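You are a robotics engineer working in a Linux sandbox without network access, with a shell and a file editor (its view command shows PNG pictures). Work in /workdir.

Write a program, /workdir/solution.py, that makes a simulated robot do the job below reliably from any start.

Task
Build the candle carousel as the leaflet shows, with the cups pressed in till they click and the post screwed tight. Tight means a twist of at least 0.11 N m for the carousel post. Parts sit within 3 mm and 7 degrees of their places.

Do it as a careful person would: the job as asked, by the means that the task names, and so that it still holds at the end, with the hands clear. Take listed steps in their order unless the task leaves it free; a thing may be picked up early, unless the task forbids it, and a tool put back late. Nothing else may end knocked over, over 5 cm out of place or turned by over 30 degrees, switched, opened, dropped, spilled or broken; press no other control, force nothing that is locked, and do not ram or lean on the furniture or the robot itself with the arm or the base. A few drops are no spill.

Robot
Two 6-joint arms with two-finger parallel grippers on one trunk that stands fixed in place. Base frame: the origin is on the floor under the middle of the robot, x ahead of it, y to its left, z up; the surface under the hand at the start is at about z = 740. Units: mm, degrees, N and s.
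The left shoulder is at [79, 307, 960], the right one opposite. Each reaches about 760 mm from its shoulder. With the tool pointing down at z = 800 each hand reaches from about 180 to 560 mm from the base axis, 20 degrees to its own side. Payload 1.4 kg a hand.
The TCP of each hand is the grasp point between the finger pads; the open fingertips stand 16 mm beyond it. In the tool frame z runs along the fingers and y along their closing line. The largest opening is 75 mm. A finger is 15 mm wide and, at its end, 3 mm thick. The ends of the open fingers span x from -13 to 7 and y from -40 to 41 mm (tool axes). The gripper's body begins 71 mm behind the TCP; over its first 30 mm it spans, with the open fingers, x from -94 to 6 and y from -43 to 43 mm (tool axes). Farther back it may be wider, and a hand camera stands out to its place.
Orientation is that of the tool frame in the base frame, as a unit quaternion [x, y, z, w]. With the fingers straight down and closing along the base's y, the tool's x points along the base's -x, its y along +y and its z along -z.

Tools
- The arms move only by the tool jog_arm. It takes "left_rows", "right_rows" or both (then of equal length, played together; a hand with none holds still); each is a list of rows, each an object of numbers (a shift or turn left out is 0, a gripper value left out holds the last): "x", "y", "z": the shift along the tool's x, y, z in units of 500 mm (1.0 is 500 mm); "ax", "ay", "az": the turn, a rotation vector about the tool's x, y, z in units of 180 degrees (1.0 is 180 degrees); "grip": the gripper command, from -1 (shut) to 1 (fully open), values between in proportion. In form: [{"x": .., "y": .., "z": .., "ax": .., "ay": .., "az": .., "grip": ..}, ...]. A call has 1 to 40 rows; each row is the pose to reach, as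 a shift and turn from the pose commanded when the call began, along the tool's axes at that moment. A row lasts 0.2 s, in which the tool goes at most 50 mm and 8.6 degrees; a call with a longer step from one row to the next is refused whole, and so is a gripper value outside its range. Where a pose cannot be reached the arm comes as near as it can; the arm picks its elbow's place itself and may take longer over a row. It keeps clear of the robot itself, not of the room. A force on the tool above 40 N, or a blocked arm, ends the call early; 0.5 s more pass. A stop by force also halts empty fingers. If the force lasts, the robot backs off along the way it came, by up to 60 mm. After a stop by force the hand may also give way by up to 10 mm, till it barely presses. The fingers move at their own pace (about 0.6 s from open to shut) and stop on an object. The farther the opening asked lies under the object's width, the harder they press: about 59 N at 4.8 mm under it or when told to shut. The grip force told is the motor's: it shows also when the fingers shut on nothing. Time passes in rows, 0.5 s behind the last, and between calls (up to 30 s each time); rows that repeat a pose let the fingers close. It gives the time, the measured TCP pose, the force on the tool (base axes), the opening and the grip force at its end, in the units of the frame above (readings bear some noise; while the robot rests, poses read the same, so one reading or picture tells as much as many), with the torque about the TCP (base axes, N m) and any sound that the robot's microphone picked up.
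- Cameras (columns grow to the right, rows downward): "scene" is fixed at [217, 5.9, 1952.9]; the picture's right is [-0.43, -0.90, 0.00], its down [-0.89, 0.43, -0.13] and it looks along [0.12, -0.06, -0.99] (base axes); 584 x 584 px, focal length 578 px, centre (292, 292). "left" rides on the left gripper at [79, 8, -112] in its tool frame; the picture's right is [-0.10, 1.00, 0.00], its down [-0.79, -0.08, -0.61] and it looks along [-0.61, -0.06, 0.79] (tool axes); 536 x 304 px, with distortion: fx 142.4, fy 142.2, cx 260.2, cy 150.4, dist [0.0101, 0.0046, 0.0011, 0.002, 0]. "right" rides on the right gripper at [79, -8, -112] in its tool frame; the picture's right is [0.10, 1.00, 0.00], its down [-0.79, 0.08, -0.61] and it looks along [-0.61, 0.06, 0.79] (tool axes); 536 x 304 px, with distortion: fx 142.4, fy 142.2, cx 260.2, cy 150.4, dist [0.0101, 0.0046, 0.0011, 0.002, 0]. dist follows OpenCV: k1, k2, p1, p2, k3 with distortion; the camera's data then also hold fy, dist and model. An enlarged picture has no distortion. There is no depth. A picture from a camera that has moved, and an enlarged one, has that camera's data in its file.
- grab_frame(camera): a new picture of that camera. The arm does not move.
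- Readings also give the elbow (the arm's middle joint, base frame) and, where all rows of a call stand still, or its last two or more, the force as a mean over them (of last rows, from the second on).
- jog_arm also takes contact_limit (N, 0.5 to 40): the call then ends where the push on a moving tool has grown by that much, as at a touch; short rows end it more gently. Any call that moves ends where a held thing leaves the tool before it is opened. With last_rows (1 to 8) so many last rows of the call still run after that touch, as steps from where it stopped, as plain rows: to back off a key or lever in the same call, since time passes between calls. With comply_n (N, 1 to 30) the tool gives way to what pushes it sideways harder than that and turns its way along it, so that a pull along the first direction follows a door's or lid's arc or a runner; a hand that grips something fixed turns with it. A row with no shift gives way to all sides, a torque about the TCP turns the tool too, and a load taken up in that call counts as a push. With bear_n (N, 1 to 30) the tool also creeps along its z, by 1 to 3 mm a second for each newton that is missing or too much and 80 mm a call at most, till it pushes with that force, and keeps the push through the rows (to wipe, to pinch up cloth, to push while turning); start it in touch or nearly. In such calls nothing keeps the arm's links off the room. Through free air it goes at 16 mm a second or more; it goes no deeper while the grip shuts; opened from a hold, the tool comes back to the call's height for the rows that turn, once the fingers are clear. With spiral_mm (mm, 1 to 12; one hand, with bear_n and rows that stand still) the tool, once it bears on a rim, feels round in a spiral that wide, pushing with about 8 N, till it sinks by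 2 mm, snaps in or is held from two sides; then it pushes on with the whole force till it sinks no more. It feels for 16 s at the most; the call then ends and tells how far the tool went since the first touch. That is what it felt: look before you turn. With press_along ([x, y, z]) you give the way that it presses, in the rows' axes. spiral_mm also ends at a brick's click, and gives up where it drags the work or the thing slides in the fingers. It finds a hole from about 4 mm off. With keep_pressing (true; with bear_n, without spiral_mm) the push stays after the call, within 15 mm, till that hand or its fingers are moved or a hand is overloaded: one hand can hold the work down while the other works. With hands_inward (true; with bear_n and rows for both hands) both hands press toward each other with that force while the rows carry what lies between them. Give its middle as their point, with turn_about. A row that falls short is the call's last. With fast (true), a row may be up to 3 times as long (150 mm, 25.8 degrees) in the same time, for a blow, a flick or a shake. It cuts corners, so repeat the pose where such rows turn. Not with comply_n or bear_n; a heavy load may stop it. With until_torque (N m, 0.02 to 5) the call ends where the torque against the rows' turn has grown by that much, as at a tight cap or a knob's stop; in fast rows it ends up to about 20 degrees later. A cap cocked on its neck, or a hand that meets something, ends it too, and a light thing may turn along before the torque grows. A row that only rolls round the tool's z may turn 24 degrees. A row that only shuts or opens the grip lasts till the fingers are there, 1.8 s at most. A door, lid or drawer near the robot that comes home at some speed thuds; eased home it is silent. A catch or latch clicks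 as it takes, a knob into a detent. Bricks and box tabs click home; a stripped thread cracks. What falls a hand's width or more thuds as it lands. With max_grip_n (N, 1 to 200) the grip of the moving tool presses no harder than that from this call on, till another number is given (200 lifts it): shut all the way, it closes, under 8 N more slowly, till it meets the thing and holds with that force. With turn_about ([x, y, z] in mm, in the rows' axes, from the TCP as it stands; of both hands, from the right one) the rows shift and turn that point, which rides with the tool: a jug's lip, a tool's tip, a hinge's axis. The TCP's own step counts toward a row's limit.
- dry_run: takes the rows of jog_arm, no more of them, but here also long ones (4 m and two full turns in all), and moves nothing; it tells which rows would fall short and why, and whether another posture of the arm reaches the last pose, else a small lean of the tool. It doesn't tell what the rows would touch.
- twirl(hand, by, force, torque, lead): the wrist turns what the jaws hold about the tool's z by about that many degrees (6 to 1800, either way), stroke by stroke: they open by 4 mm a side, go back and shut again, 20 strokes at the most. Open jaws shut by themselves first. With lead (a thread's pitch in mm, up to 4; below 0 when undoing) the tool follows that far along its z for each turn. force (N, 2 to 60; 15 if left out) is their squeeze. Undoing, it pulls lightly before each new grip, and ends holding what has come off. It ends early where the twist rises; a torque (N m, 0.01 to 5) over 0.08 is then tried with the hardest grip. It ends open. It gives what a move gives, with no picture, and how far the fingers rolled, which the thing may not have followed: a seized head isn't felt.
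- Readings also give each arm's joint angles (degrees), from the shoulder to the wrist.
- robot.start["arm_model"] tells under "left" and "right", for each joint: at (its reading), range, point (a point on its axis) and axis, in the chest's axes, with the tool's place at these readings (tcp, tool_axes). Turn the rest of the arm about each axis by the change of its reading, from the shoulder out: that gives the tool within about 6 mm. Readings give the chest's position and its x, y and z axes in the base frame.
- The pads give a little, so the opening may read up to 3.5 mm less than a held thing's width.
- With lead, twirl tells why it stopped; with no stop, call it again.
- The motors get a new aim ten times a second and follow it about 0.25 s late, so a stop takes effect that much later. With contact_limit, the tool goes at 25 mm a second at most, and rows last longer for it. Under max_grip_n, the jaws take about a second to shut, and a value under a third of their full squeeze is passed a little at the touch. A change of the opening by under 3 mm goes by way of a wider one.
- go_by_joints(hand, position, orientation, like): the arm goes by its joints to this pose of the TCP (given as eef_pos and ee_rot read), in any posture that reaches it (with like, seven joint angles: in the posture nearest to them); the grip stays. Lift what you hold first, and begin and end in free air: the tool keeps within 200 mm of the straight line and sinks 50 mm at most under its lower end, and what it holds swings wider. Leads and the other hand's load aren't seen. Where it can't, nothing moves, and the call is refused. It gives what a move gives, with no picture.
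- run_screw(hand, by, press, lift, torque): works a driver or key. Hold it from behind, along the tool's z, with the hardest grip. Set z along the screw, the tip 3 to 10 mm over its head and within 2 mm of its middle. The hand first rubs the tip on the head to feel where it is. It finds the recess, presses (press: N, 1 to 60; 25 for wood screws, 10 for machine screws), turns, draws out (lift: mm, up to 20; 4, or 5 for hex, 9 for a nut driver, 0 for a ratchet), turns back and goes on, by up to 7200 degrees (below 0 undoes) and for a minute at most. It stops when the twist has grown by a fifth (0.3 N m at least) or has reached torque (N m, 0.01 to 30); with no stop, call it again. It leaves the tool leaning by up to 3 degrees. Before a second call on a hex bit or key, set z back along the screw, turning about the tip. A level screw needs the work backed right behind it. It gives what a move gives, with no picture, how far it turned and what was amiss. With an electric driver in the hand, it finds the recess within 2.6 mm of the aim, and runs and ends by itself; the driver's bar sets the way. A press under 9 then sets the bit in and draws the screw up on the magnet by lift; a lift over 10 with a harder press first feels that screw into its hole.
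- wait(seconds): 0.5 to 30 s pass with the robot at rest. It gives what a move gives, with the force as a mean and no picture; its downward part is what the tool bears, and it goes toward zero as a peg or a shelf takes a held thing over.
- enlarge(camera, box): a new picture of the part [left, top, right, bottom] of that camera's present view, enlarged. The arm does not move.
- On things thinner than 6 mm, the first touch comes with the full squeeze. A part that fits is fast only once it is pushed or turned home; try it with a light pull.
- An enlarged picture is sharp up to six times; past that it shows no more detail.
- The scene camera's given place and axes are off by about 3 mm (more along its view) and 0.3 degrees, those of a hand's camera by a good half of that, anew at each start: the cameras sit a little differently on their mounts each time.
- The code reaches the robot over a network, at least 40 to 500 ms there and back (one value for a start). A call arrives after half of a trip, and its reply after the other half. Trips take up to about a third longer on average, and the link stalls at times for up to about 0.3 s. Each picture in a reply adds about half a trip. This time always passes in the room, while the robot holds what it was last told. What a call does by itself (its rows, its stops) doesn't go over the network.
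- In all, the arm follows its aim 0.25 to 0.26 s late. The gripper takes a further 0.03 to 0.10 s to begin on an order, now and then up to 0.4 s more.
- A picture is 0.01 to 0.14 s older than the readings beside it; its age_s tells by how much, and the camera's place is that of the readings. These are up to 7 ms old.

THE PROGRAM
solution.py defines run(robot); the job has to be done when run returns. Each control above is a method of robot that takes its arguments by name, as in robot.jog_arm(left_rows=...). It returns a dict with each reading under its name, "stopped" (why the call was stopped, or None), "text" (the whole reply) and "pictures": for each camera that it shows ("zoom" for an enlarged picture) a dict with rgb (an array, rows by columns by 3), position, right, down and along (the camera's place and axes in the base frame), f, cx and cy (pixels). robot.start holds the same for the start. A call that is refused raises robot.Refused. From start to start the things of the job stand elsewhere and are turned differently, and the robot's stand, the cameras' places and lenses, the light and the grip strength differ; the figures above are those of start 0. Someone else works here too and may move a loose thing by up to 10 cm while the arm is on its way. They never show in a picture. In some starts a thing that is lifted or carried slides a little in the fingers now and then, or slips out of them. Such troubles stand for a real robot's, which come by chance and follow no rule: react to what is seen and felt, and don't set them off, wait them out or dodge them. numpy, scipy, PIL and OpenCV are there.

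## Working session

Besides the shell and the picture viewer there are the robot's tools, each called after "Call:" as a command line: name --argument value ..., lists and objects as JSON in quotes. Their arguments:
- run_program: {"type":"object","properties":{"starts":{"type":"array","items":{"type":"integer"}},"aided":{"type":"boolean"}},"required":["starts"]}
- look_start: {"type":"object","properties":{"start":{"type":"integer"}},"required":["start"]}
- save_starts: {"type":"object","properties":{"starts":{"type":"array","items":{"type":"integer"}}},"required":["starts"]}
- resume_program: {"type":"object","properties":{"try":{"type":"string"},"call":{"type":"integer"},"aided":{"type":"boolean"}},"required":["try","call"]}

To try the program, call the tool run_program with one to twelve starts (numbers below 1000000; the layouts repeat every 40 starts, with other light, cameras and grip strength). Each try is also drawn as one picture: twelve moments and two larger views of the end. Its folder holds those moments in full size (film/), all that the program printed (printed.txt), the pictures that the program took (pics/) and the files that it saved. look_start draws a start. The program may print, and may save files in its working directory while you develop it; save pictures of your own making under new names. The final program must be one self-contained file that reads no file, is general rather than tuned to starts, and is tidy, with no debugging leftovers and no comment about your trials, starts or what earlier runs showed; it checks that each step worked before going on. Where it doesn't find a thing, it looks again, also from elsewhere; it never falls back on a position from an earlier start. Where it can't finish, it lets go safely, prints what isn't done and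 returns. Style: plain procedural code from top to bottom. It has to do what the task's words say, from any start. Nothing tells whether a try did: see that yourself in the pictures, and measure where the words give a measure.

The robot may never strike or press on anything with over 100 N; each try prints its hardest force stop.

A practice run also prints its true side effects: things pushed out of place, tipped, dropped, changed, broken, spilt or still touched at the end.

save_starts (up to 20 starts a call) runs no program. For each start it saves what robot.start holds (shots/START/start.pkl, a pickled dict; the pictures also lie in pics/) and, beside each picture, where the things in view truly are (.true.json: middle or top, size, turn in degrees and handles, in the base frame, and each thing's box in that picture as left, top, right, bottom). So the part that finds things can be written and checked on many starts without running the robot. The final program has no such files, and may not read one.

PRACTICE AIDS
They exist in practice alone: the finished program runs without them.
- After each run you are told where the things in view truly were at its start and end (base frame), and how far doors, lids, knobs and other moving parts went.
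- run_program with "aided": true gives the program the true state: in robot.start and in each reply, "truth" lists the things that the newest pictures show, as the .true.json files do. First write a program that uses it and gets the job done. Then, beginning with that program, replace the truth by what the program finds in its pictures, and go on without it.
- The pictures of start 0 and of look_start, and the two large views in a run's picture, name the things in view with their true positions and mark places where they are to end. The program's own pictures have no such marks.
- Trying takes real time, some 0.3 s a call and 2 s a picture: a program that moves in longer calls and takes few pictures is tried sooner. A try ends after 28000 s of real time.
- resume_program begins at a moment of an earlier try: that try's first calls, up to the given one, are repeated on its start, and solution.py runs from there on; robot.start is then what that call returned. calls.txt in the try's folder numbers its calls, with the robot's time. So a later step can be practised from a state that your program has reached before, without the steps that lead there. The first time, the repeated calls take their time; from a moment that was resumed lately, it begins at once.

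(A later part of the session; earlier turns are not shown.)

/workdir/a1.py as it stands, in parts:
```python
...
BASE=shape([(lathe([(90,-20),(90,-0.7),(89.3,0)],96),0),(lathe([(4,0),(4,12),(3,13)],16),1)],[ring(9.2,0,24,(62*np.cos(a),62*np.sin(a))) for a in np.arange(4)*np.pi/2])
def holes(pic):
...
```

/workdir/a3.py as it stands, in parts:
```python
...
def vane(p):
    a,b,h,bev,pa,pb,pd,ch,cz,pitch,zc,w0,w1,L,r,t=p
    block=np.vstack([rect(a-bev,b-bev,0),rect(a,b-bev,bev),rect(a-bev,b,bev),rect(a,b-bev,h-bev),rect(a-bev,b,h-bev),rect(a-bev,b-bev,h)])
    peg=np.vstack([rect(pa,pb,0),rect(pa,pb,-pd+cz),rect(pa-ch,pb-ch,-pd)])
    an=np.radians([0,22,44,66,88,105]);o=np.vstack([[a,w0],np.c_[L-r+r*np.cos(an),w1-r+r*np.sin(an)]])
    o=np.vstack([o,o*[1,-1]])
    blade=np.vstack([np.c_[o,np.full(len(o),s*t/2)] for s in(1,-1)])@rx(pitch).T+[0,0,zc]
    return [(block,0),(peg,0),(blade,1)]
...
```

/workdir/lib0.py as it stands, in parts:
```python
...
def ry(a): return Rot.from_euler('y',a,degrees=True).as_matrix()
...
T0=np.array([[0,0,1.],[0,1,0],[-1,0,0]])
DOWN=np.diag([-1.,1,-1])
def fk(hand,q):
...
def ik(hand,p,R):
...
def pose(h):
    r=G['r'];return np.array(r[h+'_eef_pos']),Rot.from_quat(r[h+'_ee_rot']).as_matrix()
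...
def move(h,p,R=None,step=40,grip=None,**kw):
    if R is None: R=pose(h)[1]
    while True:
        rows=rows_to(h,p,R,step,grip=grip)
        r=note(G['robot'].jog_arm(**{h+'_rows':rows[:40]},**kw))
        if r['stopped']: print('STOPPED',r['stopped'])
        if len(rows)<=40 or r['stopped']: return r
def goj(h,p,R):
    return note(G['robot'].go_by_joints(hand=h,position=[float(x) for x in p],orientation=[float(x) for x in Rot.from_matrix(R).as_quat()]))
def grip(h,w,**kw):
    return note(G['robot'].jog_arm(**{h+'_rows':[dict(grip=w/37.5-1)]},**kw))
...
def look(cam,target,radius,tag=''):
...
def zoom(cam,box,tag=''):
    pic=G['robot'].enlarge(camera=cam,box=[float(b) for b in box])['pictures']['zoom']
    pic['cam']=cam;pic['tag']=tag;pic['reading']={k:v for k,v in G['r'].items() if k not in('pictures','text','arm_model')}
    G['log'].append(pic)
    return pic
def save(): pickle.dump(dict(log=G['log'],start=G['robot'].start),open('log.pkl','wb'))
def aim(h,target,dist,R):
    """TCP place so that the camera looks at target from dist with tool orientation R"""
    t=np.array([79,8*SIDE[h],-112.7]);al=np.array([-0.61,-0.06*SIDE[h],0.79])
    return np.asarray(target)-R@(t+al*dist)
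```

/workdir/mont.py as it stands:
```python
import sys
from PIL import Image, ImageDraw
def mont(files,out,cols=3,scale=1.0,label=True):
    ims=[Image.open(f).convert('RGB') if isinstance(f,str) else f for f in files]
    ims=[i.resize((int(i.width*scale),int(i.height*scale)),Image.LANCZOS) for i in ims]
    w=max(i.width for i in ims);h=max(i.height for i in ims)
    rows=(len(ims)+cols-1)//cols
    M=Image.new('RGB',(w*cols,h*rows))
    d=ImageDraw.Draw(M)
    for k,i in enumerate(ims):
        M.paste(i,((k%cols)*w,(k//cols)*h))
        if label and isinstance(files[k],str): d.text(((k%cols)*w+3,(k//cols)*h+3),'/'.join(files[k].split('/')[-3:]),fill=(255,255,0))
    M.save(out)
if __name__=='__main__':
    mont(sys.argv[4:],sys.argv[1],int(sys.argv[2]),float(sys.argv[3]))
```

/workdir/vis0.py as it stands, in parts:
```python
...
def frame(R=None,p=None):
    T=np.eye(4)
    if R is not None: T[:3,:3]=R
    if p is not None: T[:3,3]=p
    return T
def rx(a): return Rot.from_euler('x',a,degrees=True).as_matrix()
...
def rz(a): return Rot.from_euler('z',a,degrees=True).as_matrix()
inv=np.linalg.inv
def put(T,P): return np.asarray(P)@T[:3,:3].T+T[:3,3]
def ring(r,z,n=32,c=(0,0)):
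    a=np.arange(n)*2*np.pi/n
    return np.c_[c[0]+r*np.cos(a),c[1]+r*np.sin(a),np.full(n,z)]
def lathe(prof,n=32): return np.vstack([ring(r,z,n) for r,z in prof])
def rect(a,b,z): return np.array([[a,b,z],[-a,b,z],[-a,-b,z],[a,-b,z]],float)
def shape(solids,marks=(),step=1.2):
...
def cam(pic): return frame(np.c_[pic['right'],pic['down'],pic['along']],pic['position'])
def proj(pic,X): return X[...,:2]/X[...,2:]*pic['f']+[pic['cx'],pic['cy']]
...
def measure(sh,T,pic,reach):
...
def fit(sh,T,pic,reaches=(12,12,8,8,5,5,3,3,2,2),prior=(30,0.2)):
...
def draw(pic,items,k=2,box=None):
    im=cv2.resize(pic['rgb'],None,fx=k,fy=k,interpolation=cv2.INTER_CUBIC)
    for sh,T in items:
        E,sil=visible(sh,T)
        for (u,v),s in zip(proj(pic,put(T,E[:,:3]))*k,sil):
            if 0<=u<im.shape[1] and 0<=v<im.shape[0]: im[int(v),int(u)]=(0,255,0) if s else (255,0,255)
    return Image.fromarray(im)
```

View /workdir/v/a.png

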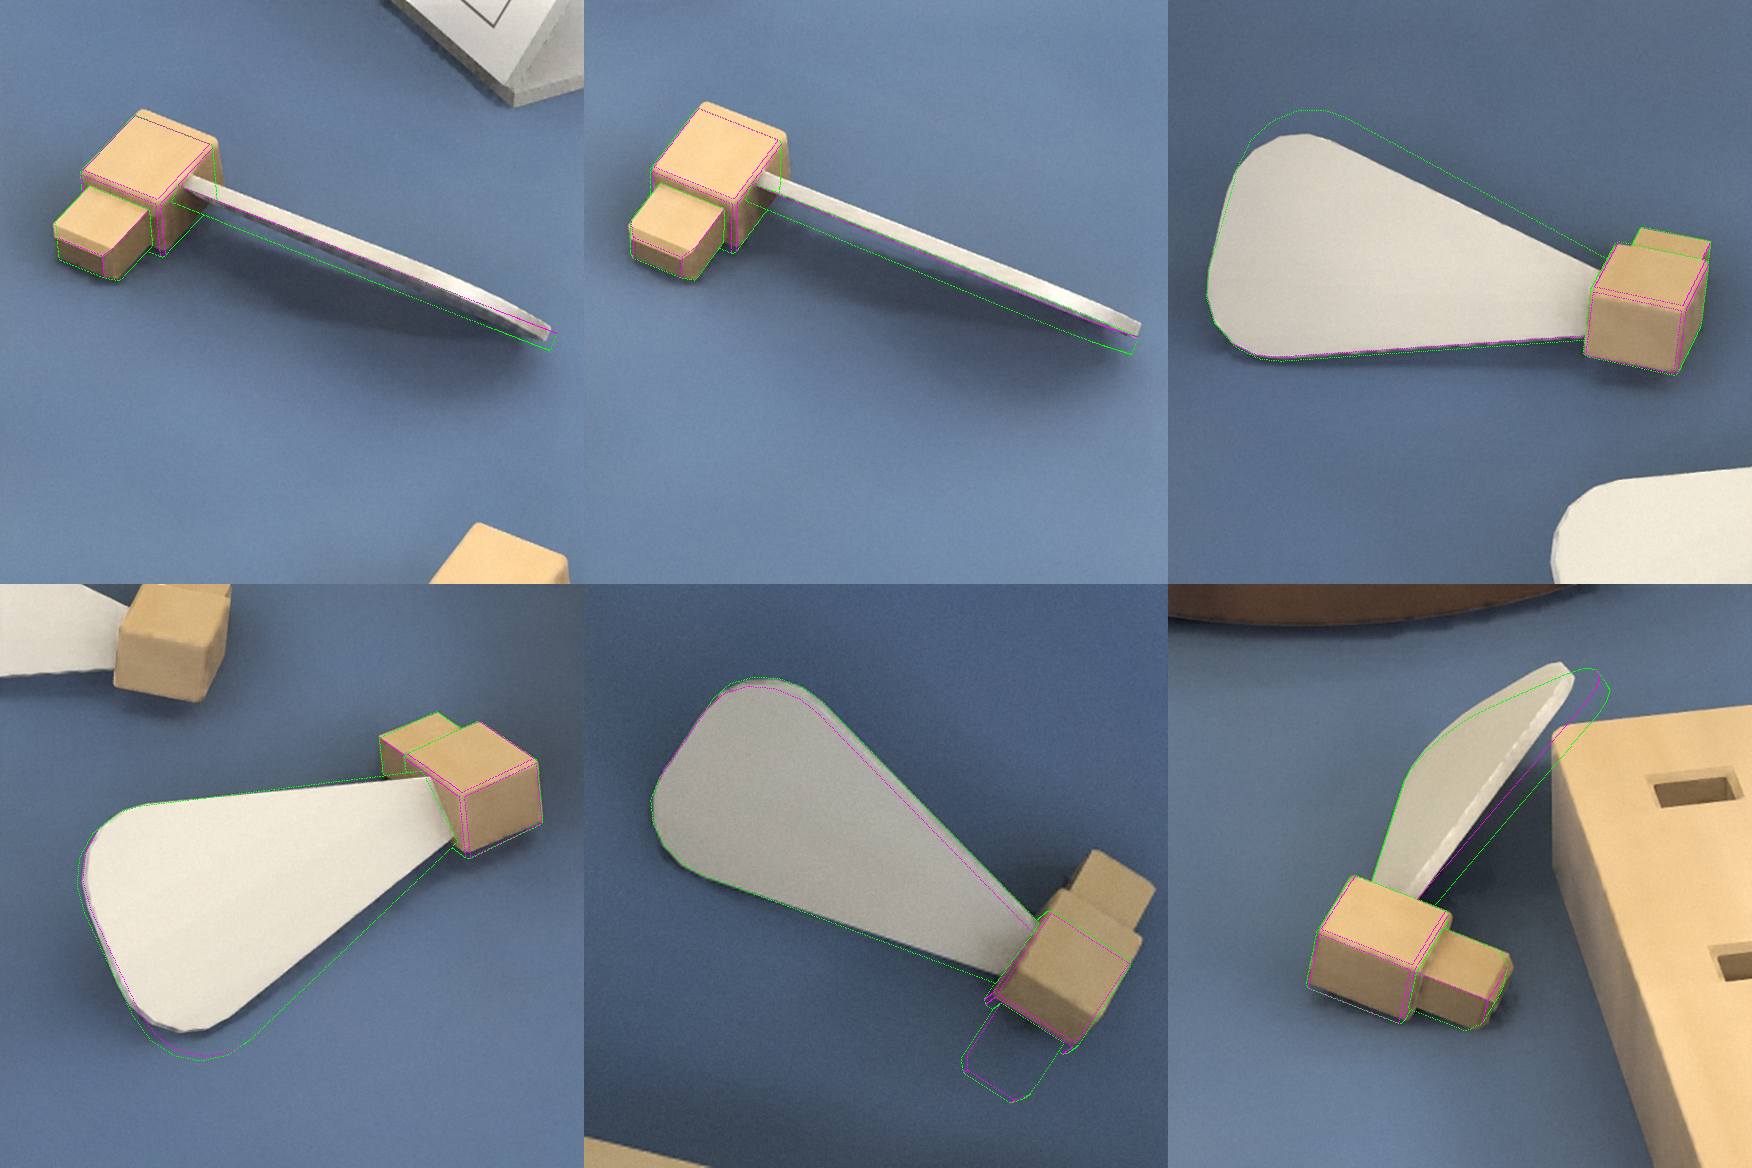

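```bash
cd /workdir; cat > bund.py <<'EOF'
from vis0 import *
def pshape(fn,p,step=0.8):
    r=fn(p);solids,marks=r if isinstance(r,tuple) else (r,[])
    E=[];planes=[];off=0
    def add(a,b,n1,n2,k,sharp,i,j):
        L=np.linalg.norm(b-a);n=max(1,int(round(L/step)))
        for t in (np.arange(n)+.5)/n: E.append(np.r_[a+t*(b-a),(b-a)/L,n1,n2,k,sharp,L/n,i,j,t])
    for k,(pts,col) in enumerate(solids):
        h=ConvexHull(pts);planes.append(np.unique(np.round(h.equations,5),axis=0))
        for i,(s,nb) in enumerate(zip(h.simplices,h.neighbors)):
            for m,j in enumerate(nb):
                c=h.equations[i,:3]@h.equations[j,:3]
                if j>i and c<0.99999:
                    ia,ib=np.delete(s,m);add(pts[ia],pts[ib],h.equations[i,:3],h.equations[j,:3],k,c<0.6,off+ia,off+ib)
        off+=len(pts)
    for loop in marks:
        for i in range(len(loop)): j=(i+1)%len(loop);add(loop[i],loop[j],[0,0,1],[0,0,1],-1,1,off+i,off+j)
        off+=len(loop)
    return dict(E=np.array(E),planes=planes)
def verts(fn,p):
    r=fn(p);solids,marks=r if isinstance(r,tuple) else (r,[])
    return np.vstack([s[0] for s in solids]+list(marks))
def bundle(fn,p,sig,pics,Ts,reaches,prior=(3,.02),priorT=None):
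    p=p.copy();Ts=list(Ts);m=len(p);N=m+6*len(pics);p0=p.copy();T0=list(Ts)
    for reach in reaches:
        sh=pshape(fn,p);V=verts(fn,p);dV=np.array([(verts(fn,p+np.eye(m)[k]*1e-3)-V)/1e-3 for k in range(m)])
        Js=[];ds=[];ws=[];qs=[]
        for k,(pic,T) in enumerate(zip(pics,Ts)):
            E,sil,X,uv,n,d,g=measure(sh,T,pic,reach)
            gX=np.c_[n,-np.sum(n*X[:,:2],1)/X[:,2]]*pic['f']/X[:,2:]
            J=np.zeros((len(E),N));J[:,m+6*k:m+6*k+6]=np.c_[gX,np.cross(X-T[:3,3],gX)]
            dP=dV[:,E[:,15].astype(int)]*(1-E[:,17:18])+dV[:,E[:,16].astype(int)]*E[:,17:18]
            J[:,:m]=np.einsum('kni,ni->nk',dP,gX@T[:3,:3])
            Js.append(J);ds.append(d);ws.append(np.clip(g/6,0,1)**2*E[:,14]);qs.append(np.mean(((abs(d)<1.5)&(g>1.5))[sil]))
        J=np.vstack(Js);d=np.concatenate(ds);w0=np.concatenate(ws);x=np.zeros(N)
        L=np.r_[np.array(sig,float)**-2,np.tile([prior[0]**-2.]*3+[prior[1]**-2.]*3,len(pics))]*reach**2*3
        x0=np.r_[p0-p,np.concatenate([np.r_[a[:3,3]-b[:3,3],Rot.from_matrix(a[:3,:3]@b[:3,:3].T).as_rotvec()] for a,b in zip(T0,Ts)])]
        for it in range(4):
            w=w0/(1+((d-J@x)/(reach/3))**2)
            x=np.linalg.solve(J.T@(J*w[:,None])+np.diag(L),J.T@(w*d)+L*x0)
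        p+=x[:m]
        Ts=[frame(Rot.from_rotvec(y[3:]).as_matrix()@T[:3,:3],T[:3,3]+y[:3]) for T,y in zip(Ts,x[m:].reshape(-1,6))]
    return p,Ts,np.array(qs)
EOF
cat > a4.py <<'EOF'
from bund import *
from a3 import *
pics,_=pickle.load(open('a3.pkl','rb'))
p=np.array([8,6.5,18,.6,6,4,12,1.5,2,45,11.5,6,19,72,12,2.5])
def init(pic,p):
    t=pic['truth'];R=rz(t['yaw'])@rx(-76);T=inv(cam(pic))@frame(R,np.array(t['centre'])-R@[32,0,5.5])
    sh=shape(vane(p))
    return max([fit(sh,frame(T[:3,:3],T[:3,3]+[dx,dy,0]),pic,(25,20,15,10,8,6,4,3),prior=(3,.01)) for dx in(-5,0,5) for dy in (-5,0,5)],key=lambda b:b[1])
for rep in range(2):
    r=[init(pic,p) for pic in pics];k=np.argsort([-a[1] for a in r])[:18];P=[pics[i] for i in k]
    p,Ts,q=bundle(vane,p,[.5,.5,2,.2,.5,.5,.5,.5,.5,5,3,2,3,.5,3,1],P,[r[i][0] for i in k],(15,15,10,10,8,6,5,4,3,3,3),prior=(8,.05))
    print(p,q)
V=verts(vane,p);print(V.max(0)-V.min(0),V.min(0),V.max(0))
for pic,T in list(zip(P,Ts))[:8]: W=cam(pic)@T;print(Rot.from_matrix(W[:3,:3]).as_euler('ZYX',degrees=True),pic['truth']['yaw'],put(W,V)[:,2].min())
mont([draw(pic,[(shape(vane(p),step=.3),T)],1) for pic,T in list(zip(P,Ts))[:12:2]],'v/a.png',3,.8)
EOF
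time python3 a4.py
```

```text
[ 8.    6.03 18.04  0.65  6.07  3.57 12.03  1.22  1.68 39.96 10.69  5.53 18.44 72.27 12.3   0.05] [0.61 0.82 0.67 0.73 0.92 0.75 0.8  0.85 0.71 0.86 0.7  0.53 0.93 0.77 0.74 0.85 0.84 0.75]
[ 8.01  6.02 18.01  0.66  6.06  3.56 12.04  1.21  1.54 39.35 10.65  5.53 18.51 72.4  12.47  0.04] [0.81 0.92 0.89 0.9  0.69 0.82 0.78 0.82 0.74 0.81 0.75 0.83 0.9  0.69 0.77 0.77 0.75 0.63]
[80.4  28.63 34.44] [ -8.01 -14.32 -12.04] [72.4  14.32 22.39]
[-97.07  -2.63 -75.86] -98.0 743.574571370953
[ 78.48  -2.99 -77.06] 78.0 742.0148437969561
[144.39  -3.52 -75.88] 144.0 745.0976207098138
[ 76.55  -2.78 -76.65] 76.0 739.5083360513167
[-66.04  -3.29 -77.04] -67.0 745.2672422146157
[139.68  -2.73 -76.22] 139.0 738.6611167857908
[-97.99  -2.66 -76.29] -98.0 746.1537496597441
[-170.49   -3.75  -76.21] -171.0 744.2123811961875
real	0m10.738s
user	0m12.351s
sys	0m0.375s
```

View /workdir/v/a.png

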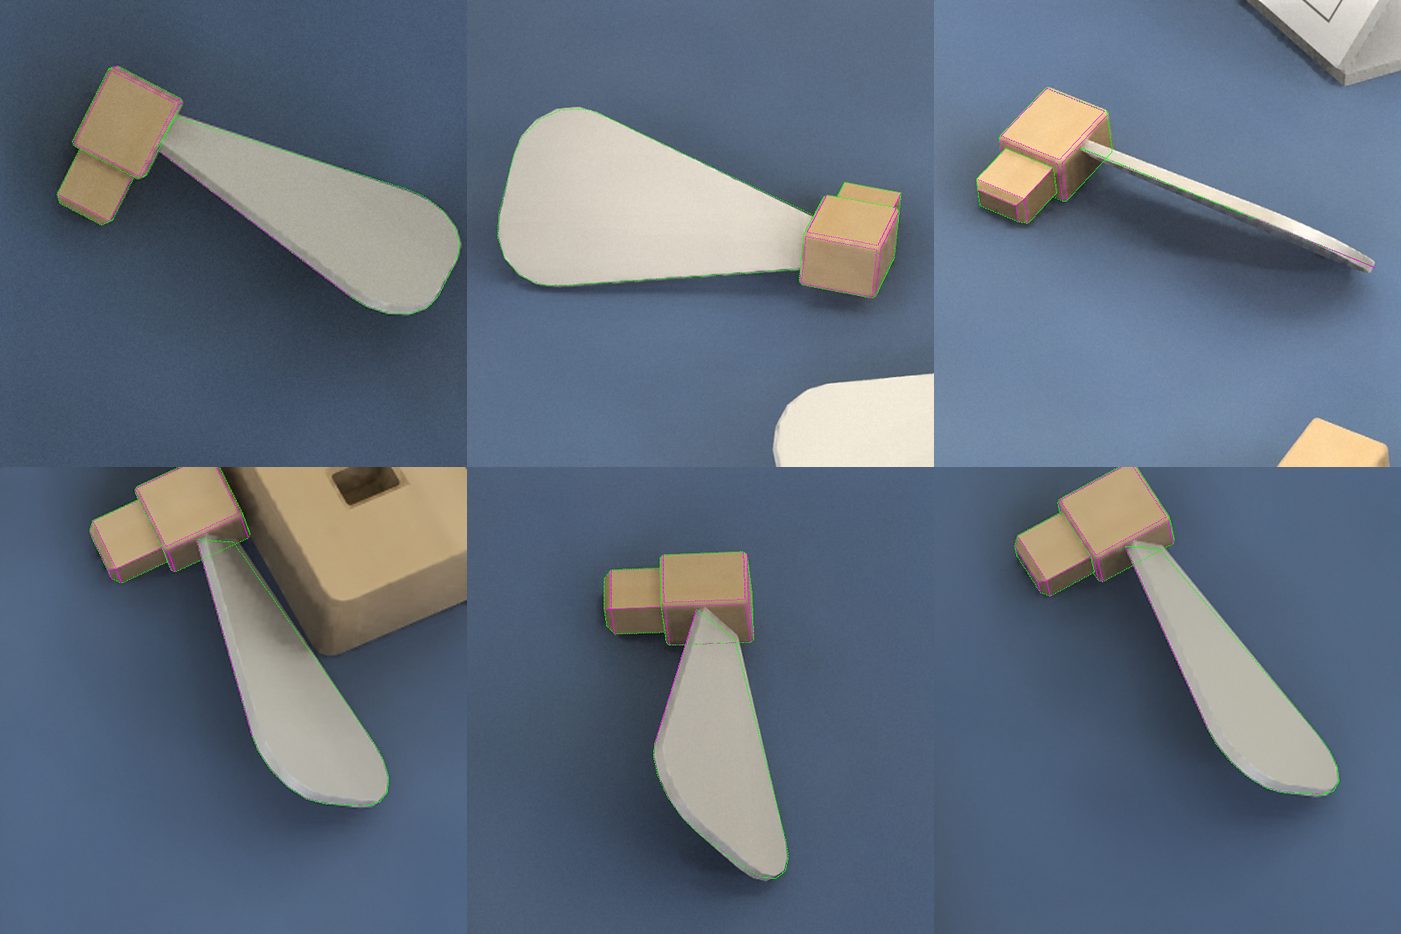

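```bash
cd /workdir; cat >> a4.py <<'EOF'
import bund
m0=bund.measure
def m1(*a):
    r=m0(*a);k=r[1]|(r[0][:,12]<2);return [x[k] for x in r]
bund.measure=m1
p[[9,10,15]]=35,12,2.2
p,Ts,q=bundle(vane,p,[.5,.5,2,.2,.5,.5,.5,.5,.5,5,3,2,3,.5,3,1],P,Ts,(15,15,10,10,8,6,5,4,3,3,3,3,3),prior=(8,.05))
print(p,q);V=verts(vane,p);print(V.max(0)-V.min(0),V.min(0),V.max(0))
print(np.mean([Rot.from_matrix((cam(pic)@T)[:3,:3]).as_euler('ZYX',degrees=True) for pic,T in zip(P,Ts)],0))
EOF
python3 a4.py | tail -4; cat > a5.py <<'EOF'
from bund import *
import pickle
from mont import mont
L=[l for s in [15,3,8,2,14] for l in pickle.load(open(f'runs/005_start{s}/log.pkl','rb'))['log']]
def hub(p):
    R,h,r,H,c,s,a,b=p
    return [(lathe([(R,-h),(R,0)],48),0),(lathe([(r,0),(r,H-c),(r-c,H)],24),0)],[(rect(a,b,0)+[s,0,0])@rz(60*i).T for i in range(6)]
def cup(p):
    r,H,c,R,t,r2,z2,r3,d,ri=p
    return [(lathe([(r,0),(r,H-c),(r-c,H)],24),0),(lathe([(R,0),(R,-t),(r2,-z2)],32),0),(lathe([(r3,-z2),(r3,-d)],24),0)],[ring(ri,H,24)]
def base(p):
    R,h,c,r,H,s,rh=p
    return [(lathe([(R,-h),(R,-c),(R-c,0)],96),0),(lathe([(r,0),(r,H-.7),(r-.7,H)],16),1)],[ring(rh,0,24,(s*np.cos(a),s*np.sin(a))) for a in np.arange(4)*np.pi/2]
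out=[]
for name,fn,p,sig,z,yaws in [('hub',hub,[44,18,11,26,3,32,7.5,5],[.01,2,1,2,1,2,1,1],758,[0,30]),('cup',cup,[10,15,.5,18,1,11,5,7.5,13,6.8],[1,2,.3,.01,.5,2,2,1,2,1],753,[0]),('base',base,[90,20,.7,4,13,62,9.2],[.01,2,.5,1,1,1,1],760,[45])]:
    p=np.array(p,float);sh=pshape(fn,p);r=[]
    pics=[l for l in L if name in l['tag']]
    for pic in pics:
        t=pic['truth']
        r.append(max([fit(sh,inv(cam(pic))@frame(rz(t['yaw']+y),[t['centre'][0]+dx,t['centre'][1]+dy,z]),pic,(40,25,20,15,10,8,6,4,3),prior=(3,.003)) for y in yaws for dx in(-4,4) for dy in(-4,4)],key=lambda b:b[1]))
    k=[i for i in np.argsort([-a[1] for a in r])[:{'hub':4,'cup':8,'base':3}[name]]];P=[pics[i] for i in k]
    p,Ts,q=bundle(fn,p,sig,P,[r[i][0] for i in k],(15,12,10,10,8,6,5,4,3,3,3),prior=(8,.005))
    print(name,p,q,[round(Rot.from_matrix((cam(pic)@T)[:3,:3]).as_euler('ZYX',degrees=True)[0]-pic['truth']['yaw']) for pic,T in zip(P,Ts)])
    out+=[draw(pic,[(pshape(fn,p,step=.3),T)],1) for pic,T in list(zip(P,Ts))[:{'hub':2,'cup':3,'base':1}[name]]]
mont(out,'v/a.png',3,.8)
EOF
python3 a5.py
```

```text
[-170.49   -3.75  -76.21] -171.0 744.2123811961875
[ 8.    6.05 18.03  0.66  6.08  3.54 12.06  1.23  1.55 35.   11.01  5.19 18.42 72.12 11.93  2.47] [0.95 0.96 0.97 0.97 0.98 0.98 0.97 0.96 0.99 0.97 0.97 0.91 0.98 0.77 0.97 1.   0.99 0.67]
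[80.13 31.59 34.64] [ -8.   -15.79 -12.06] [72.12 15.79 22.58]
[-14.67  -3.71 -75.96]
hub [44.   16.99 11.03 26.91  2.91 31.99  7.46  4.92] [0.74 0.9  0.8  0.66] [0, 0, 0, 0]
cup [10.44 15.13  0.47 18.    0.05 10.27  3.2   7.27 11.79  6.71] [0.95 0.89 0.9  0.79 0.91 0.85 0.82 0.81] [0, 0, 0, 0, 0, 0, 0, 0]
base [90.   18.09  0.11  3.56 12.35 62.13  8.23] [0.98 0.99 0.96] [-315, 45, 45]
```

View /workdir/v/a.png

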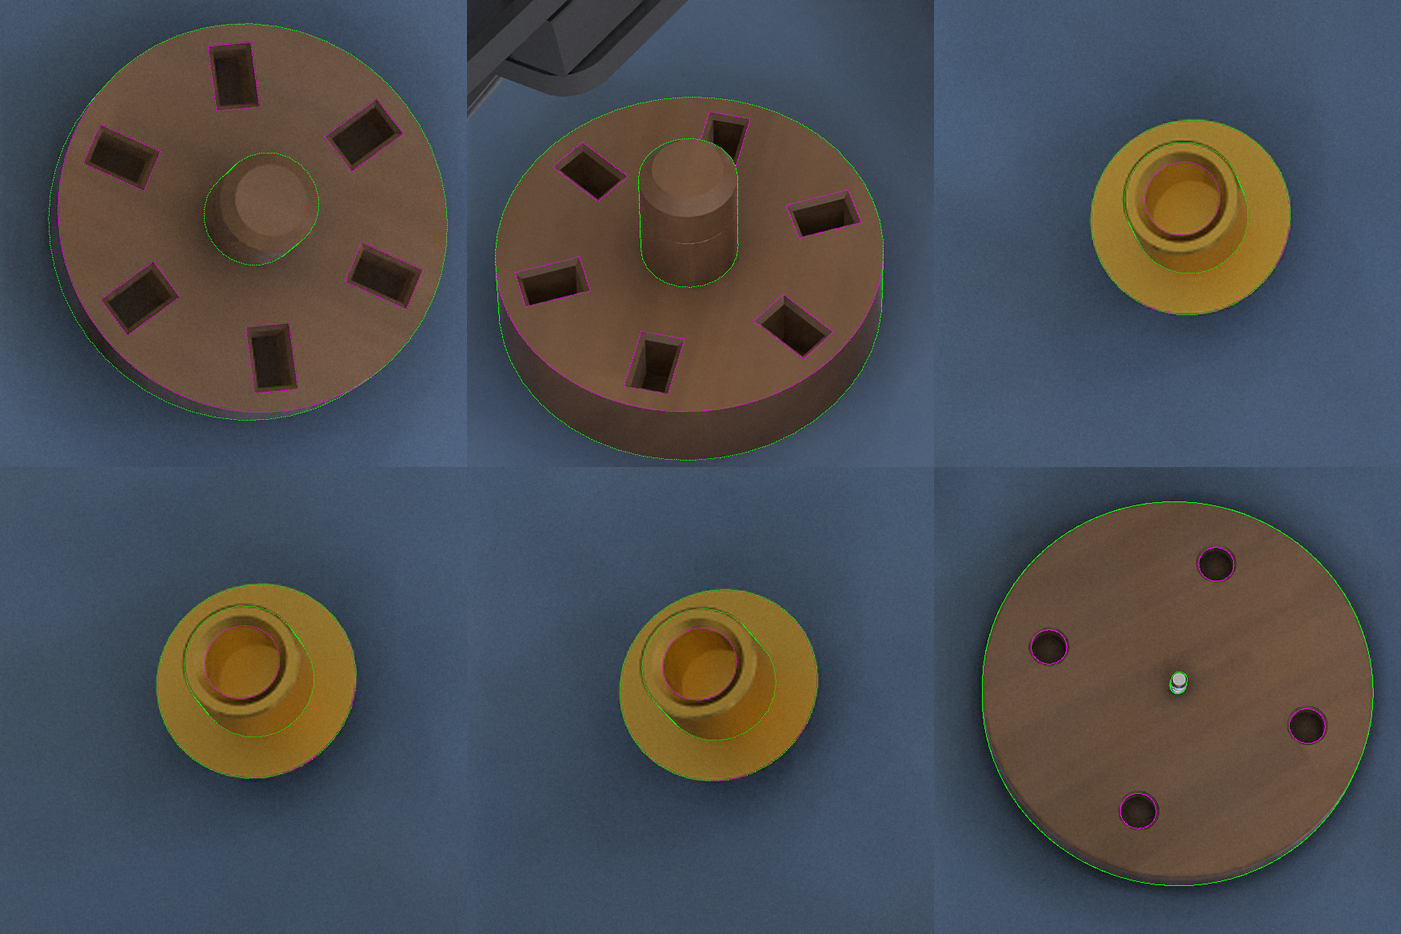

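```bash
cd /workdir; cat > e3.py <<'EOF'
def run(robot):
    init(robot)
    h='right';T=robot.start['truth']
    base=np.array([t for t in T if t['name']=='carousel base'][0]['centre']);base[2]=760
    p,R=pose('left');move('left',[p[0]-30,p[1],1020],ry(-15)@R);goj('left',[200,560,1020],rz(60)@ry(-15)@DOWN)
    rng=np.random.default_rng(1);n=0
    while n<10:
        az=np.degrees(np.arctan2(base[1]+300,base[0]-60))
        R=rz(az)@ry(-rng.uniform(-15,45))@rx(rng.uniform(-30,30))@DOWN@rz(rng.uniform(-100,100))
        p=aim(h,base,rng.uniform(230,330),R);q,m=ik(h,p,R);c=p+R@[79,0,-112]
        if q is None or m<5 or p[2]<860 or c[2]<900 or p[0]>560 or p[1]>30 or c[1]>80: continue
        try: goj(h,p,R)
        except robot.Refused: continue
        look(h,base,105,'base');n+=1
    o=robot.start['pictures']['scene']['position']
    p=np.array([440,-300,900.]);v=(p-o)/np.linalg.norm(p-o)
    for axis,sg in [(1,1),(1,-1),(0,1),(0,-1),(2,-1),(2,1)]:
        best=[]
        for R in Rot.random(30000,random_state=1).as_matrix():
            if R[:,axis]@v*sg<.97 or R[2,2]>0.5: continue
            q,m=ik(h,p,R)
            if q is not None and m>4 and (p+R@[100,0,-120])[2]>820 and (p+R@[-44,0,-240])[2]>850: best.append((R[:,axis]@v*sg,R))
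        if not best: print('none',axis,sg);continue
        R=max(best,key=lambda b:b[0])[1]
        try: goj(h,p,R)
        except robot.Refused: print('ref',axis,sg);continue
        look('scene',p+R@[-10,0,-120],170,'g');look('scene',p+R@[-30,0,-35],75,'g')
        grip(h,0);look('scene',p+R@[-30,0,-35],75,'g');grip(h,75)
    goj(h,[420,-330,880],DOWN)
    for w in (75,50,30,15,5,0):
        grip(h,w);zoom(h,[175,90,345,200],'f');zoom(h,[215,115,305,165],'f')
    goj(h,[380,-450,1020],ry(-20)@DOWN)
    look('scene',base,95,'sbase');look('scene',base,30,'sbase')
    save()
EOF
cat lib0.py e3.py > solution.py
```

```text
(no output)
```

Call:
run_program --starts '[3]' --aided true

```text
start 3: the program ran to its end; ended at 55 s after 68 calls; force stops 0; side effects: none; picture: runs/006_start3/film.png
truly, at the start (base frame, mm): carousel base middle [496.0, -19.0, 756.0], turned 11.0 degrees; small red candle middle [538.0, 381.0, 788.0], turned -68.0 degrees; small red candle middle [553.0, 344.0, 788.0], turned -68.0 degrees; small red candle middle [568.0, 306.0, 788.0], turned -68.0 degrees; small red candle middle [583.0, 269.0, 788.0], turned -68.0 degrees; rotor hub middle [356.0, -396.0, 762.0], turned 51.0 degrees; rotor vane middle [591.0, -444.0, 750.0], turned -128.0 degrees; rotor vane middle [298.0, -12.0, 750.0], turned 153.0 degrees; rotor vane middle [584.0, -343.0, 750.0], turned -176.0 degrees; rotor vane middle [322.0, -94.0, 750.0], turned 60.0 degrees; rotor vane middle [315.0, -188.0, 750.0], turned -3.0 degrees; rotor vane middle [530.0, -198.0, 750.0], turned 106.0 degrees; candle cup middle [439.0, 164.0, 754.0], turned -5.0 degrees; candle cup middle [431.0, 322.0, 754.0], turned -162.0 degrees; candle cup middle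 [317.0, 260.0, 754.0], turned -91.0 degrees; candle cup middle [401.0, 428.0, 754.0], turned 31.0 degrees
truly, at the end (base frame, mm): carousel base middle [496.0, -19.0, 756.0], turned 11.0 degrees; small red candle middle [538.0, 381.0, 788.0], turned -68.0 degrees; small red candle middle [553.0, 344.0, 788.0], turned -68.0 degrees; small red candle middle [568.0, 306.0, 788.0], turned -68.0 degrees; small red candle middle [583.0, 269.0, 788.0], turned -68.0 degrees; rotor hub middle [356.0, -396.0, 762.0], turned 51.0 degrees; rotor vane middle [591.0, -444.0, 750.0], turned -128.0 degrees; rotor vane middle [298.0, -12.0, 750.0], turned 153.0 degrees; rotor vane middle [584.0, -343.0, 750.0], turned -176.0 degrees; rotor vane middle [322.0, -94.0, 750.0], turned 60.0 degrees; rotor vane middle [315.0, -188.0, 750.0], turned -3.0 degrees; rotor vane middle [530.0, -198.0, 750.0], turned 106.0 degrees; candle cup middle [439.0, 164.0, 754.0], turned -5.0 degrees; candle cup middle [431.0, 322.0, 754.0], turned -162.0 degrees; candle cup middle [317.0, 260.0, 754.0], turned -91.0 degrees; candle cup middle [401.0, 428.0, 754.0], turned 31.0 degrees
none 1 -1
none 2 -1
```

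```bash
cd /workdir; cat > a6.py <<'EOF'
from a1 import *
from lib0 import fk
from scipy.optimize import least_squares
D=pickle.load(open('runs/006_start3/log.pkl','rb'));L=D['log']
t=[t for t in D['start']['truth'] if 'base' in t['name']][0]
TB=frame(rz(t['yaw']+45),[*t['centre'][:2],760])
def FK(h,q): p,R=fk(h,q);return frame(R,p)
def Q(pic): return np.array(pic['reading']['right_joint angles'])[[0,1,3,4,5,6]]
def HH(pic): r=pic['reading'];return frame(Rot.from_quat(r['right_ee_rot']).as_matrix(),r['right_eef_pos'])
obs=[]
for pic in L[:10]:
    T=inv(cam(pic))@TB;h=holes(pic)
    if len(h)<3: continue
    P=ring(62,0,4);uv=proj(pic,put(T,P))
    sh=min([hh-u for hh in h for u in uv],key=lambda c:np.sort(np.linalg.norm(h[:,None]-uv-c,axis=2).min(1))[:3].sum()+.1*np.linalg.norm(c))
    j=np.linalg.norm(h[:,None]-uv-sh,axis=2).argmin(1)
    f=lambda x:frame(Rot.from_rotvec(x[3:]).as_matrix()@T[:3,:3],T[:3,3]+x[:3])
    x=least_squares(lambda x:np.r_[(proj(pic,put(f(x),P[j]))-h).ravel(),x[3:]*10],np.zeros(6),loss='soft_l1').x
    T2,q=fit(BASE,f(x),pic,(6,6,4,4,3,3,2,2,2,2))
    if q>.5: obs.append((pic,TB@inv(T2)@inv(cam(pic))@HH(pic)))
def res(x):
    return np.concatenate([np.r_[(FK('right',Q(p)+x)-H)[:3,3],4*Rot.from_matrix(FK('right',Q(p)+x)[:3,:3]@H[:3,:3].T).as_rotvec(degrees=True)] for p,H in obs])
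off=least_squares(res,np.zeros(6)).x;print(off,res(off).std())
pic=L[-2];T,q=fit(BASE,inv(cam(pic))@TB,pic,(30,20,10,6,4,3),prior=(3,.002));shift=put(cam(pic),T[:3,3])-TB[:3,3];print(shift,q)
pickle.dump([(p,inv(cam(p))@frame(None,shift)@FK('right',Q(p)+off),p['reading']['right_grip_width']) for p in L if p['tag']=='g'],open('a6.pkl','wb'))
EOF
python3 a6.py; cat > a7.py <<'EOF'
from vis0 import *
import pickle
from mont import mont
def box(x0,x1,y0,y1,z0,z1): return np.array([[x,y,z] for x in(x0,x1) for y in(y0,y1) for z in(z0,z1)],float)
def gripper(w):
    S=[]
    F=np.vstack([box(-6,4,0,2.5,16,16),box(-14,6.5,0,8,0,0),box(-75,6.5,0,25,-62,-62)])
    for s in(1,-1): S.append((F*[1,s,1]+[0,s*w/2,0],0))
    S.append((box(-94,6,-43,43,-101,-71),0))
    S.append((lathe([(30,-200),(30,-101)],16)+[-44,0,0],0))
    S.append((box(-20,79,-14,-2,-140,-128),0))
    S.append((box(-12,12,-12,12,-28,-4)@ry(-38).T+[79,-8,-112.7],0))
    return S
if __name__=='__main__':
    A=pickle.load(open('a6.pkl','rb'))
    for p,T,w in A: print(w,inv(T)[:3,3])
    mont([draw(p,[(shape(gripper(w),step=.4),T)],1) for p,T,w in A[:9]],'v/a.png',3)
EOF
python3 a7.py
```

```text
[ 0.45 -0.24  0.43  0.22  1.98  2.54] 1.3169002104916292
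[-0.53  1.81 -0.72] 0.3089675960813866
75.0 [ -34.92 -820.05   14.83]
75.0 [ -34.92 -820.05   14.83]
0.0 [ -33.26 -819.99   14.31]
75.0 [-817.36   32.9    22.18]
75.0 [-817.36   32.9    22.18]
0.0 [-816.34   32.91   19.44]
75.0 [814.2  -49.25  20.44]
75.0 [814.2  -49.25  20.44]
0.0 [814.57 -48.79  20.77]
75.0 [ -17.62    6.06 -824.47]
75.0 [ -17.62    6.06 -824.47]
0.0 [ -19.07    5.13 -824.54]
```

View /workdir/v/a.png

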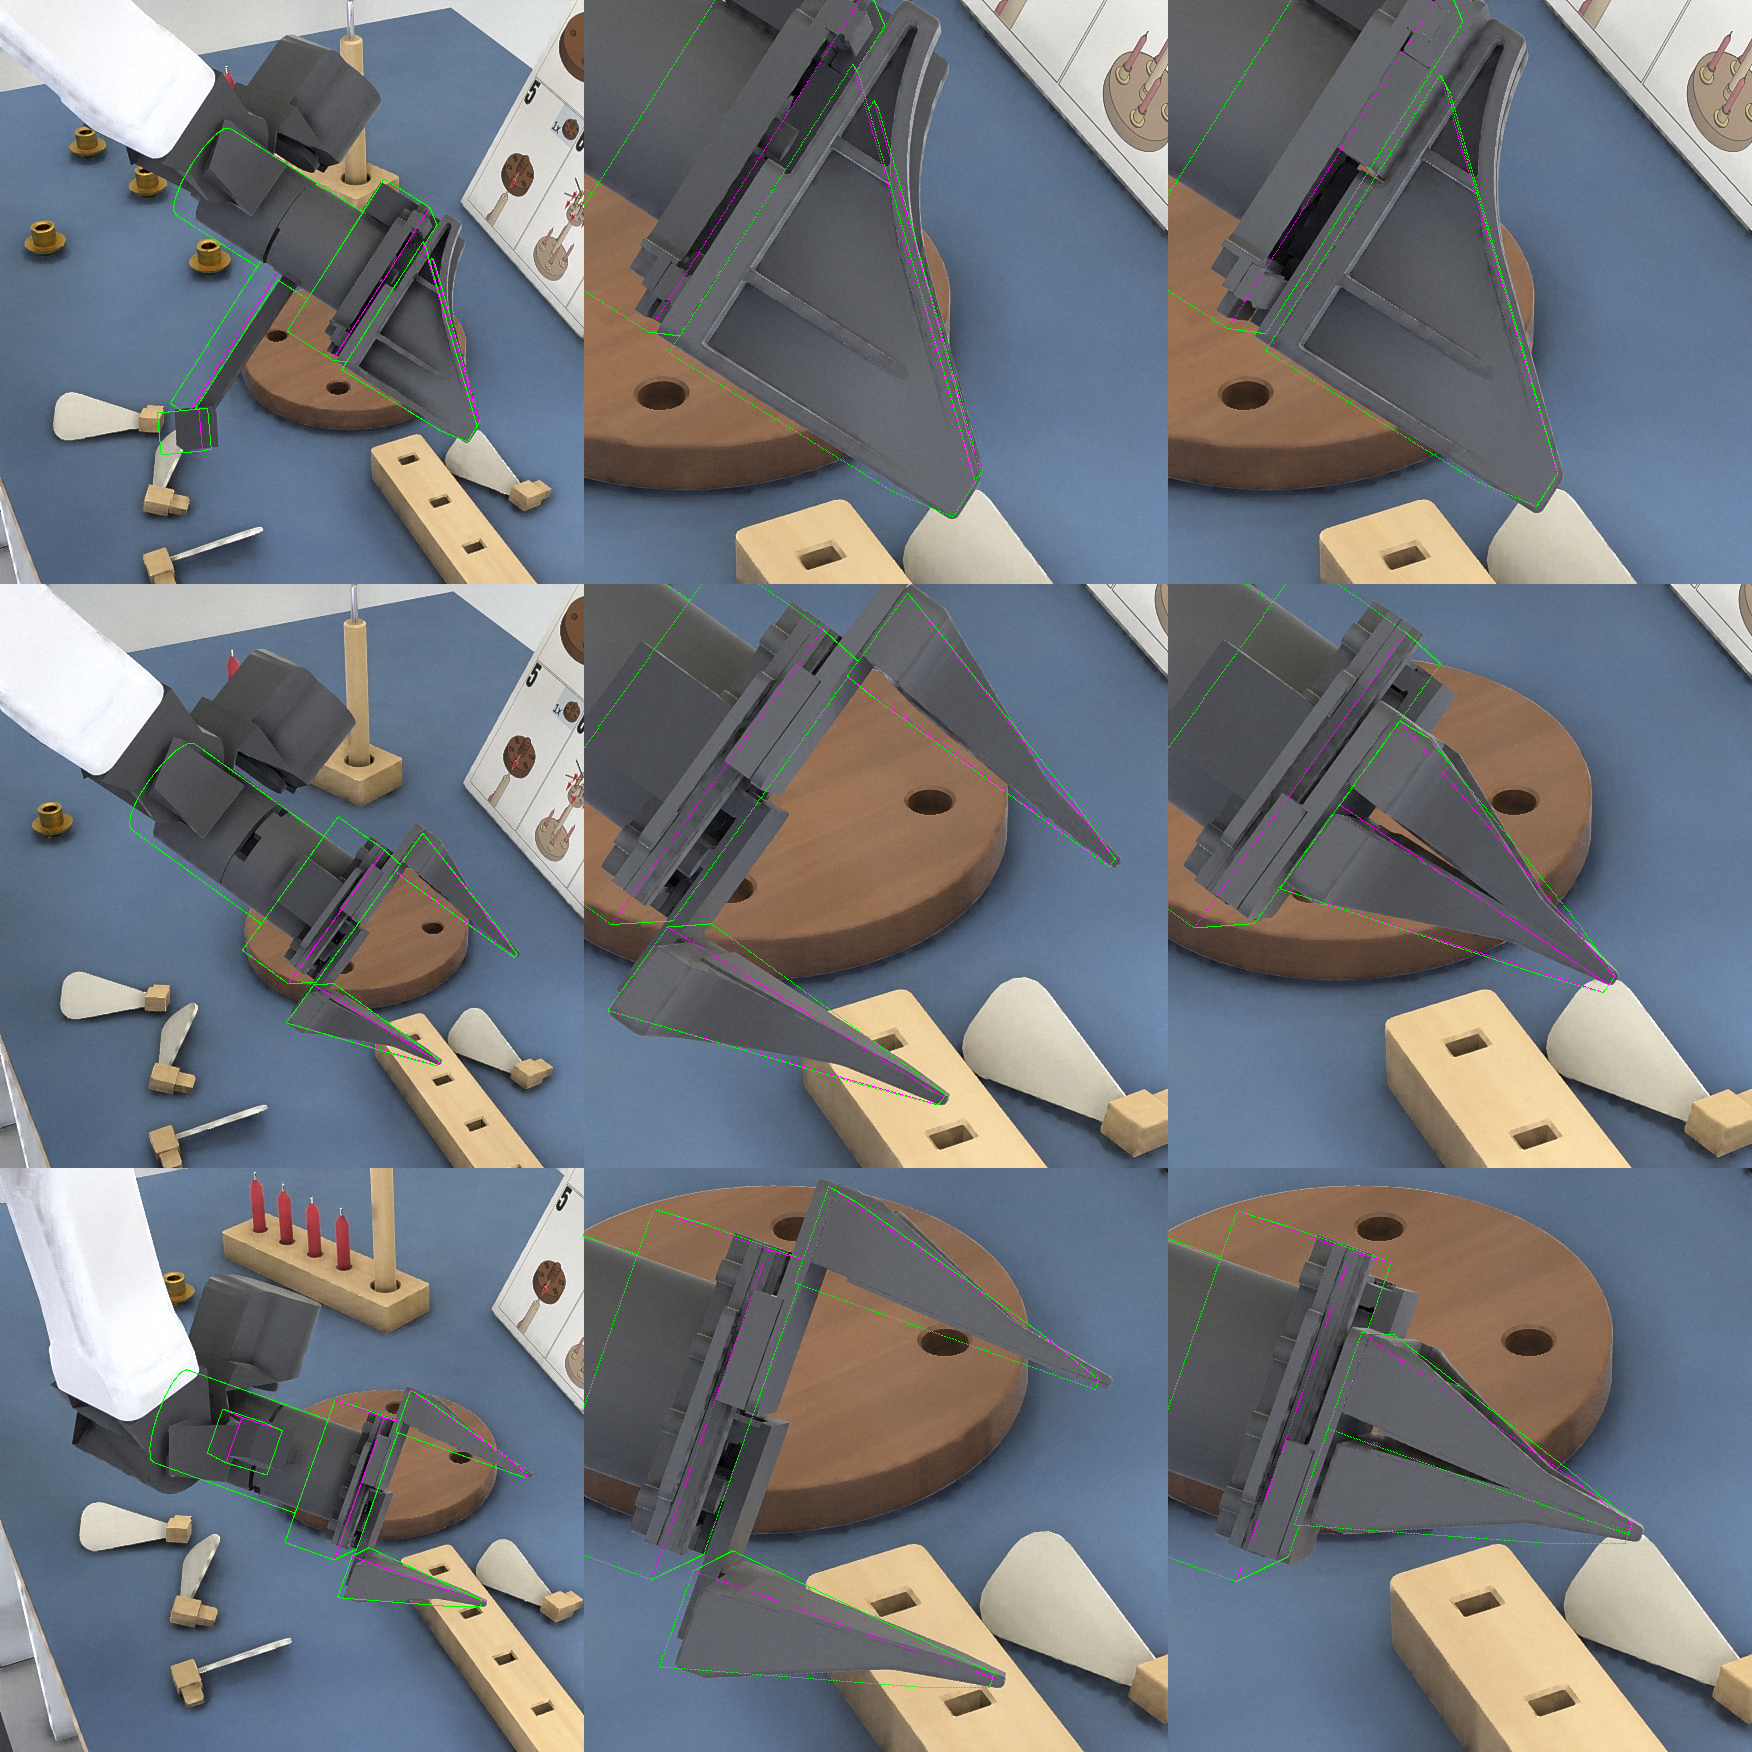

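```bash
cd /workdir; cat > a8.py <<'EOF'
from bund import *
from a7 import box
import pickle
from mont import mont
L=pickle.load(open('runs/006_start3/log.pkl','rb'))['log']
def HH(pic): r=pic['reading'];return frame(Rot.from_quat(r['right_ee_rot']).as_matrix(),r['right_eef_pos'])
def fingers(w):
    F=np.vstack([box(-6,4.5,0,2.5,16,16),box(-13,6.5,0,6,0,0),box(-70,5,5,27,-60,-60)])
    return [(F*[1,s,1]+[0,s*w/2,0],0) for s in(1,-1)]
P=[l for l in L if l['tag']=='f'];print([p['reading']['right_grip_width'] for p in P])
out=[draw(p,[(shape(fingers(p['reading']['right_grip_width']),step=.3),inv(cam(p))@HH(p))],1) for p in [P[0],P[1],P[4],P[5],P[7],P[11]]]
mont(out,'v/a.png',3)
def rack(p):
    x0,x1,b,h,z0,zc,zt,rt,xp,rp,zp,rpin,zpin=p
    S=[(box(x0,x1,-b,b,0,h),0)]
    for i in range(4): S.append((lathe([(6.5,h),(6.5,zc),(rt,zt)],16)+[40*i,0,0],0));S.append((lathe([(.8,zt),(.8,89)],6)+[40*i,0,0],0))
    S.append((lathe([(rp,h),(rp,zp-2),(rp-2,zp)],24)+[xp,0,0],0));S.append((lathe([(rpin,zp),(rpin,zpin-1.5),(rpin-1.5,zpin)],12)+[xp,0,0],0))
    return S
p=np.array([-20,205,28,26,8,72,82,1.5,175,10,168,3,200.]);pics=[];Ts=[]
for s in [3,8,2,14]:
    LL=pickle.load(open(f'runs/005_start{s}/log.pkl','rb'))['log'];C=[t for t in LL[0]['truth'] if 'red' in t['name']]
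    a=np.array(C[0]['centre']);u=np.array(C[3]['centre'])-a;W=frame(rz(np.degrees(np.arctan2(u[1],u[0]))),[a[0],a[1],740])
    for pic in LL[1:3 if s in(3,8) else 2]:
        T=inv(cam(pic))@W;sh=pshape(rack,p)
        if pic is LL[1]: T,q=max([fit(sh,frame(T[:3,:3],T[:3,3]+[dx,dy,0]),pic,(20,15,10,8,6,4,3),prior=(3,.002)) for dx in(-5,0,5) for dy in (-5,0,5)],key=lambda b:b[1])
        else: T=Ts[-1]
        pics.append(pic);Ts.append(T)
p,Ts,q=bundle(rack,p,[5,5,5,5,1,5,5,1,5,2,20,1,20],pics,Ts,(40,30,30,20,20,15,12,10,10,8,6,5,4,3,3,3),prior=(1,.002));print(p,q)
mont([draw(pic,[(pshape(rack,p,step=.3),T)],1) for pic,T in list(zip(pics,Ts))[:4]]+[Image.fromarray(l['rgb']) for l in L[-2:]],'v/b.png',3,.9)
EOF
python3 a8.py
```

```text
[74.8, 74.8, 49.6, 49.6, 29.6, 29.6, 14.6, 14.6, 5.2, 5.2, 0.0, 0.0]
[-26.25 205.02  29.91  27.37   8.    73.02  82.01   1.58 175.02  10.05 167.28   3.04 200.45] [0.81 0.97 0.9  0.88 0.93 0.89]
```

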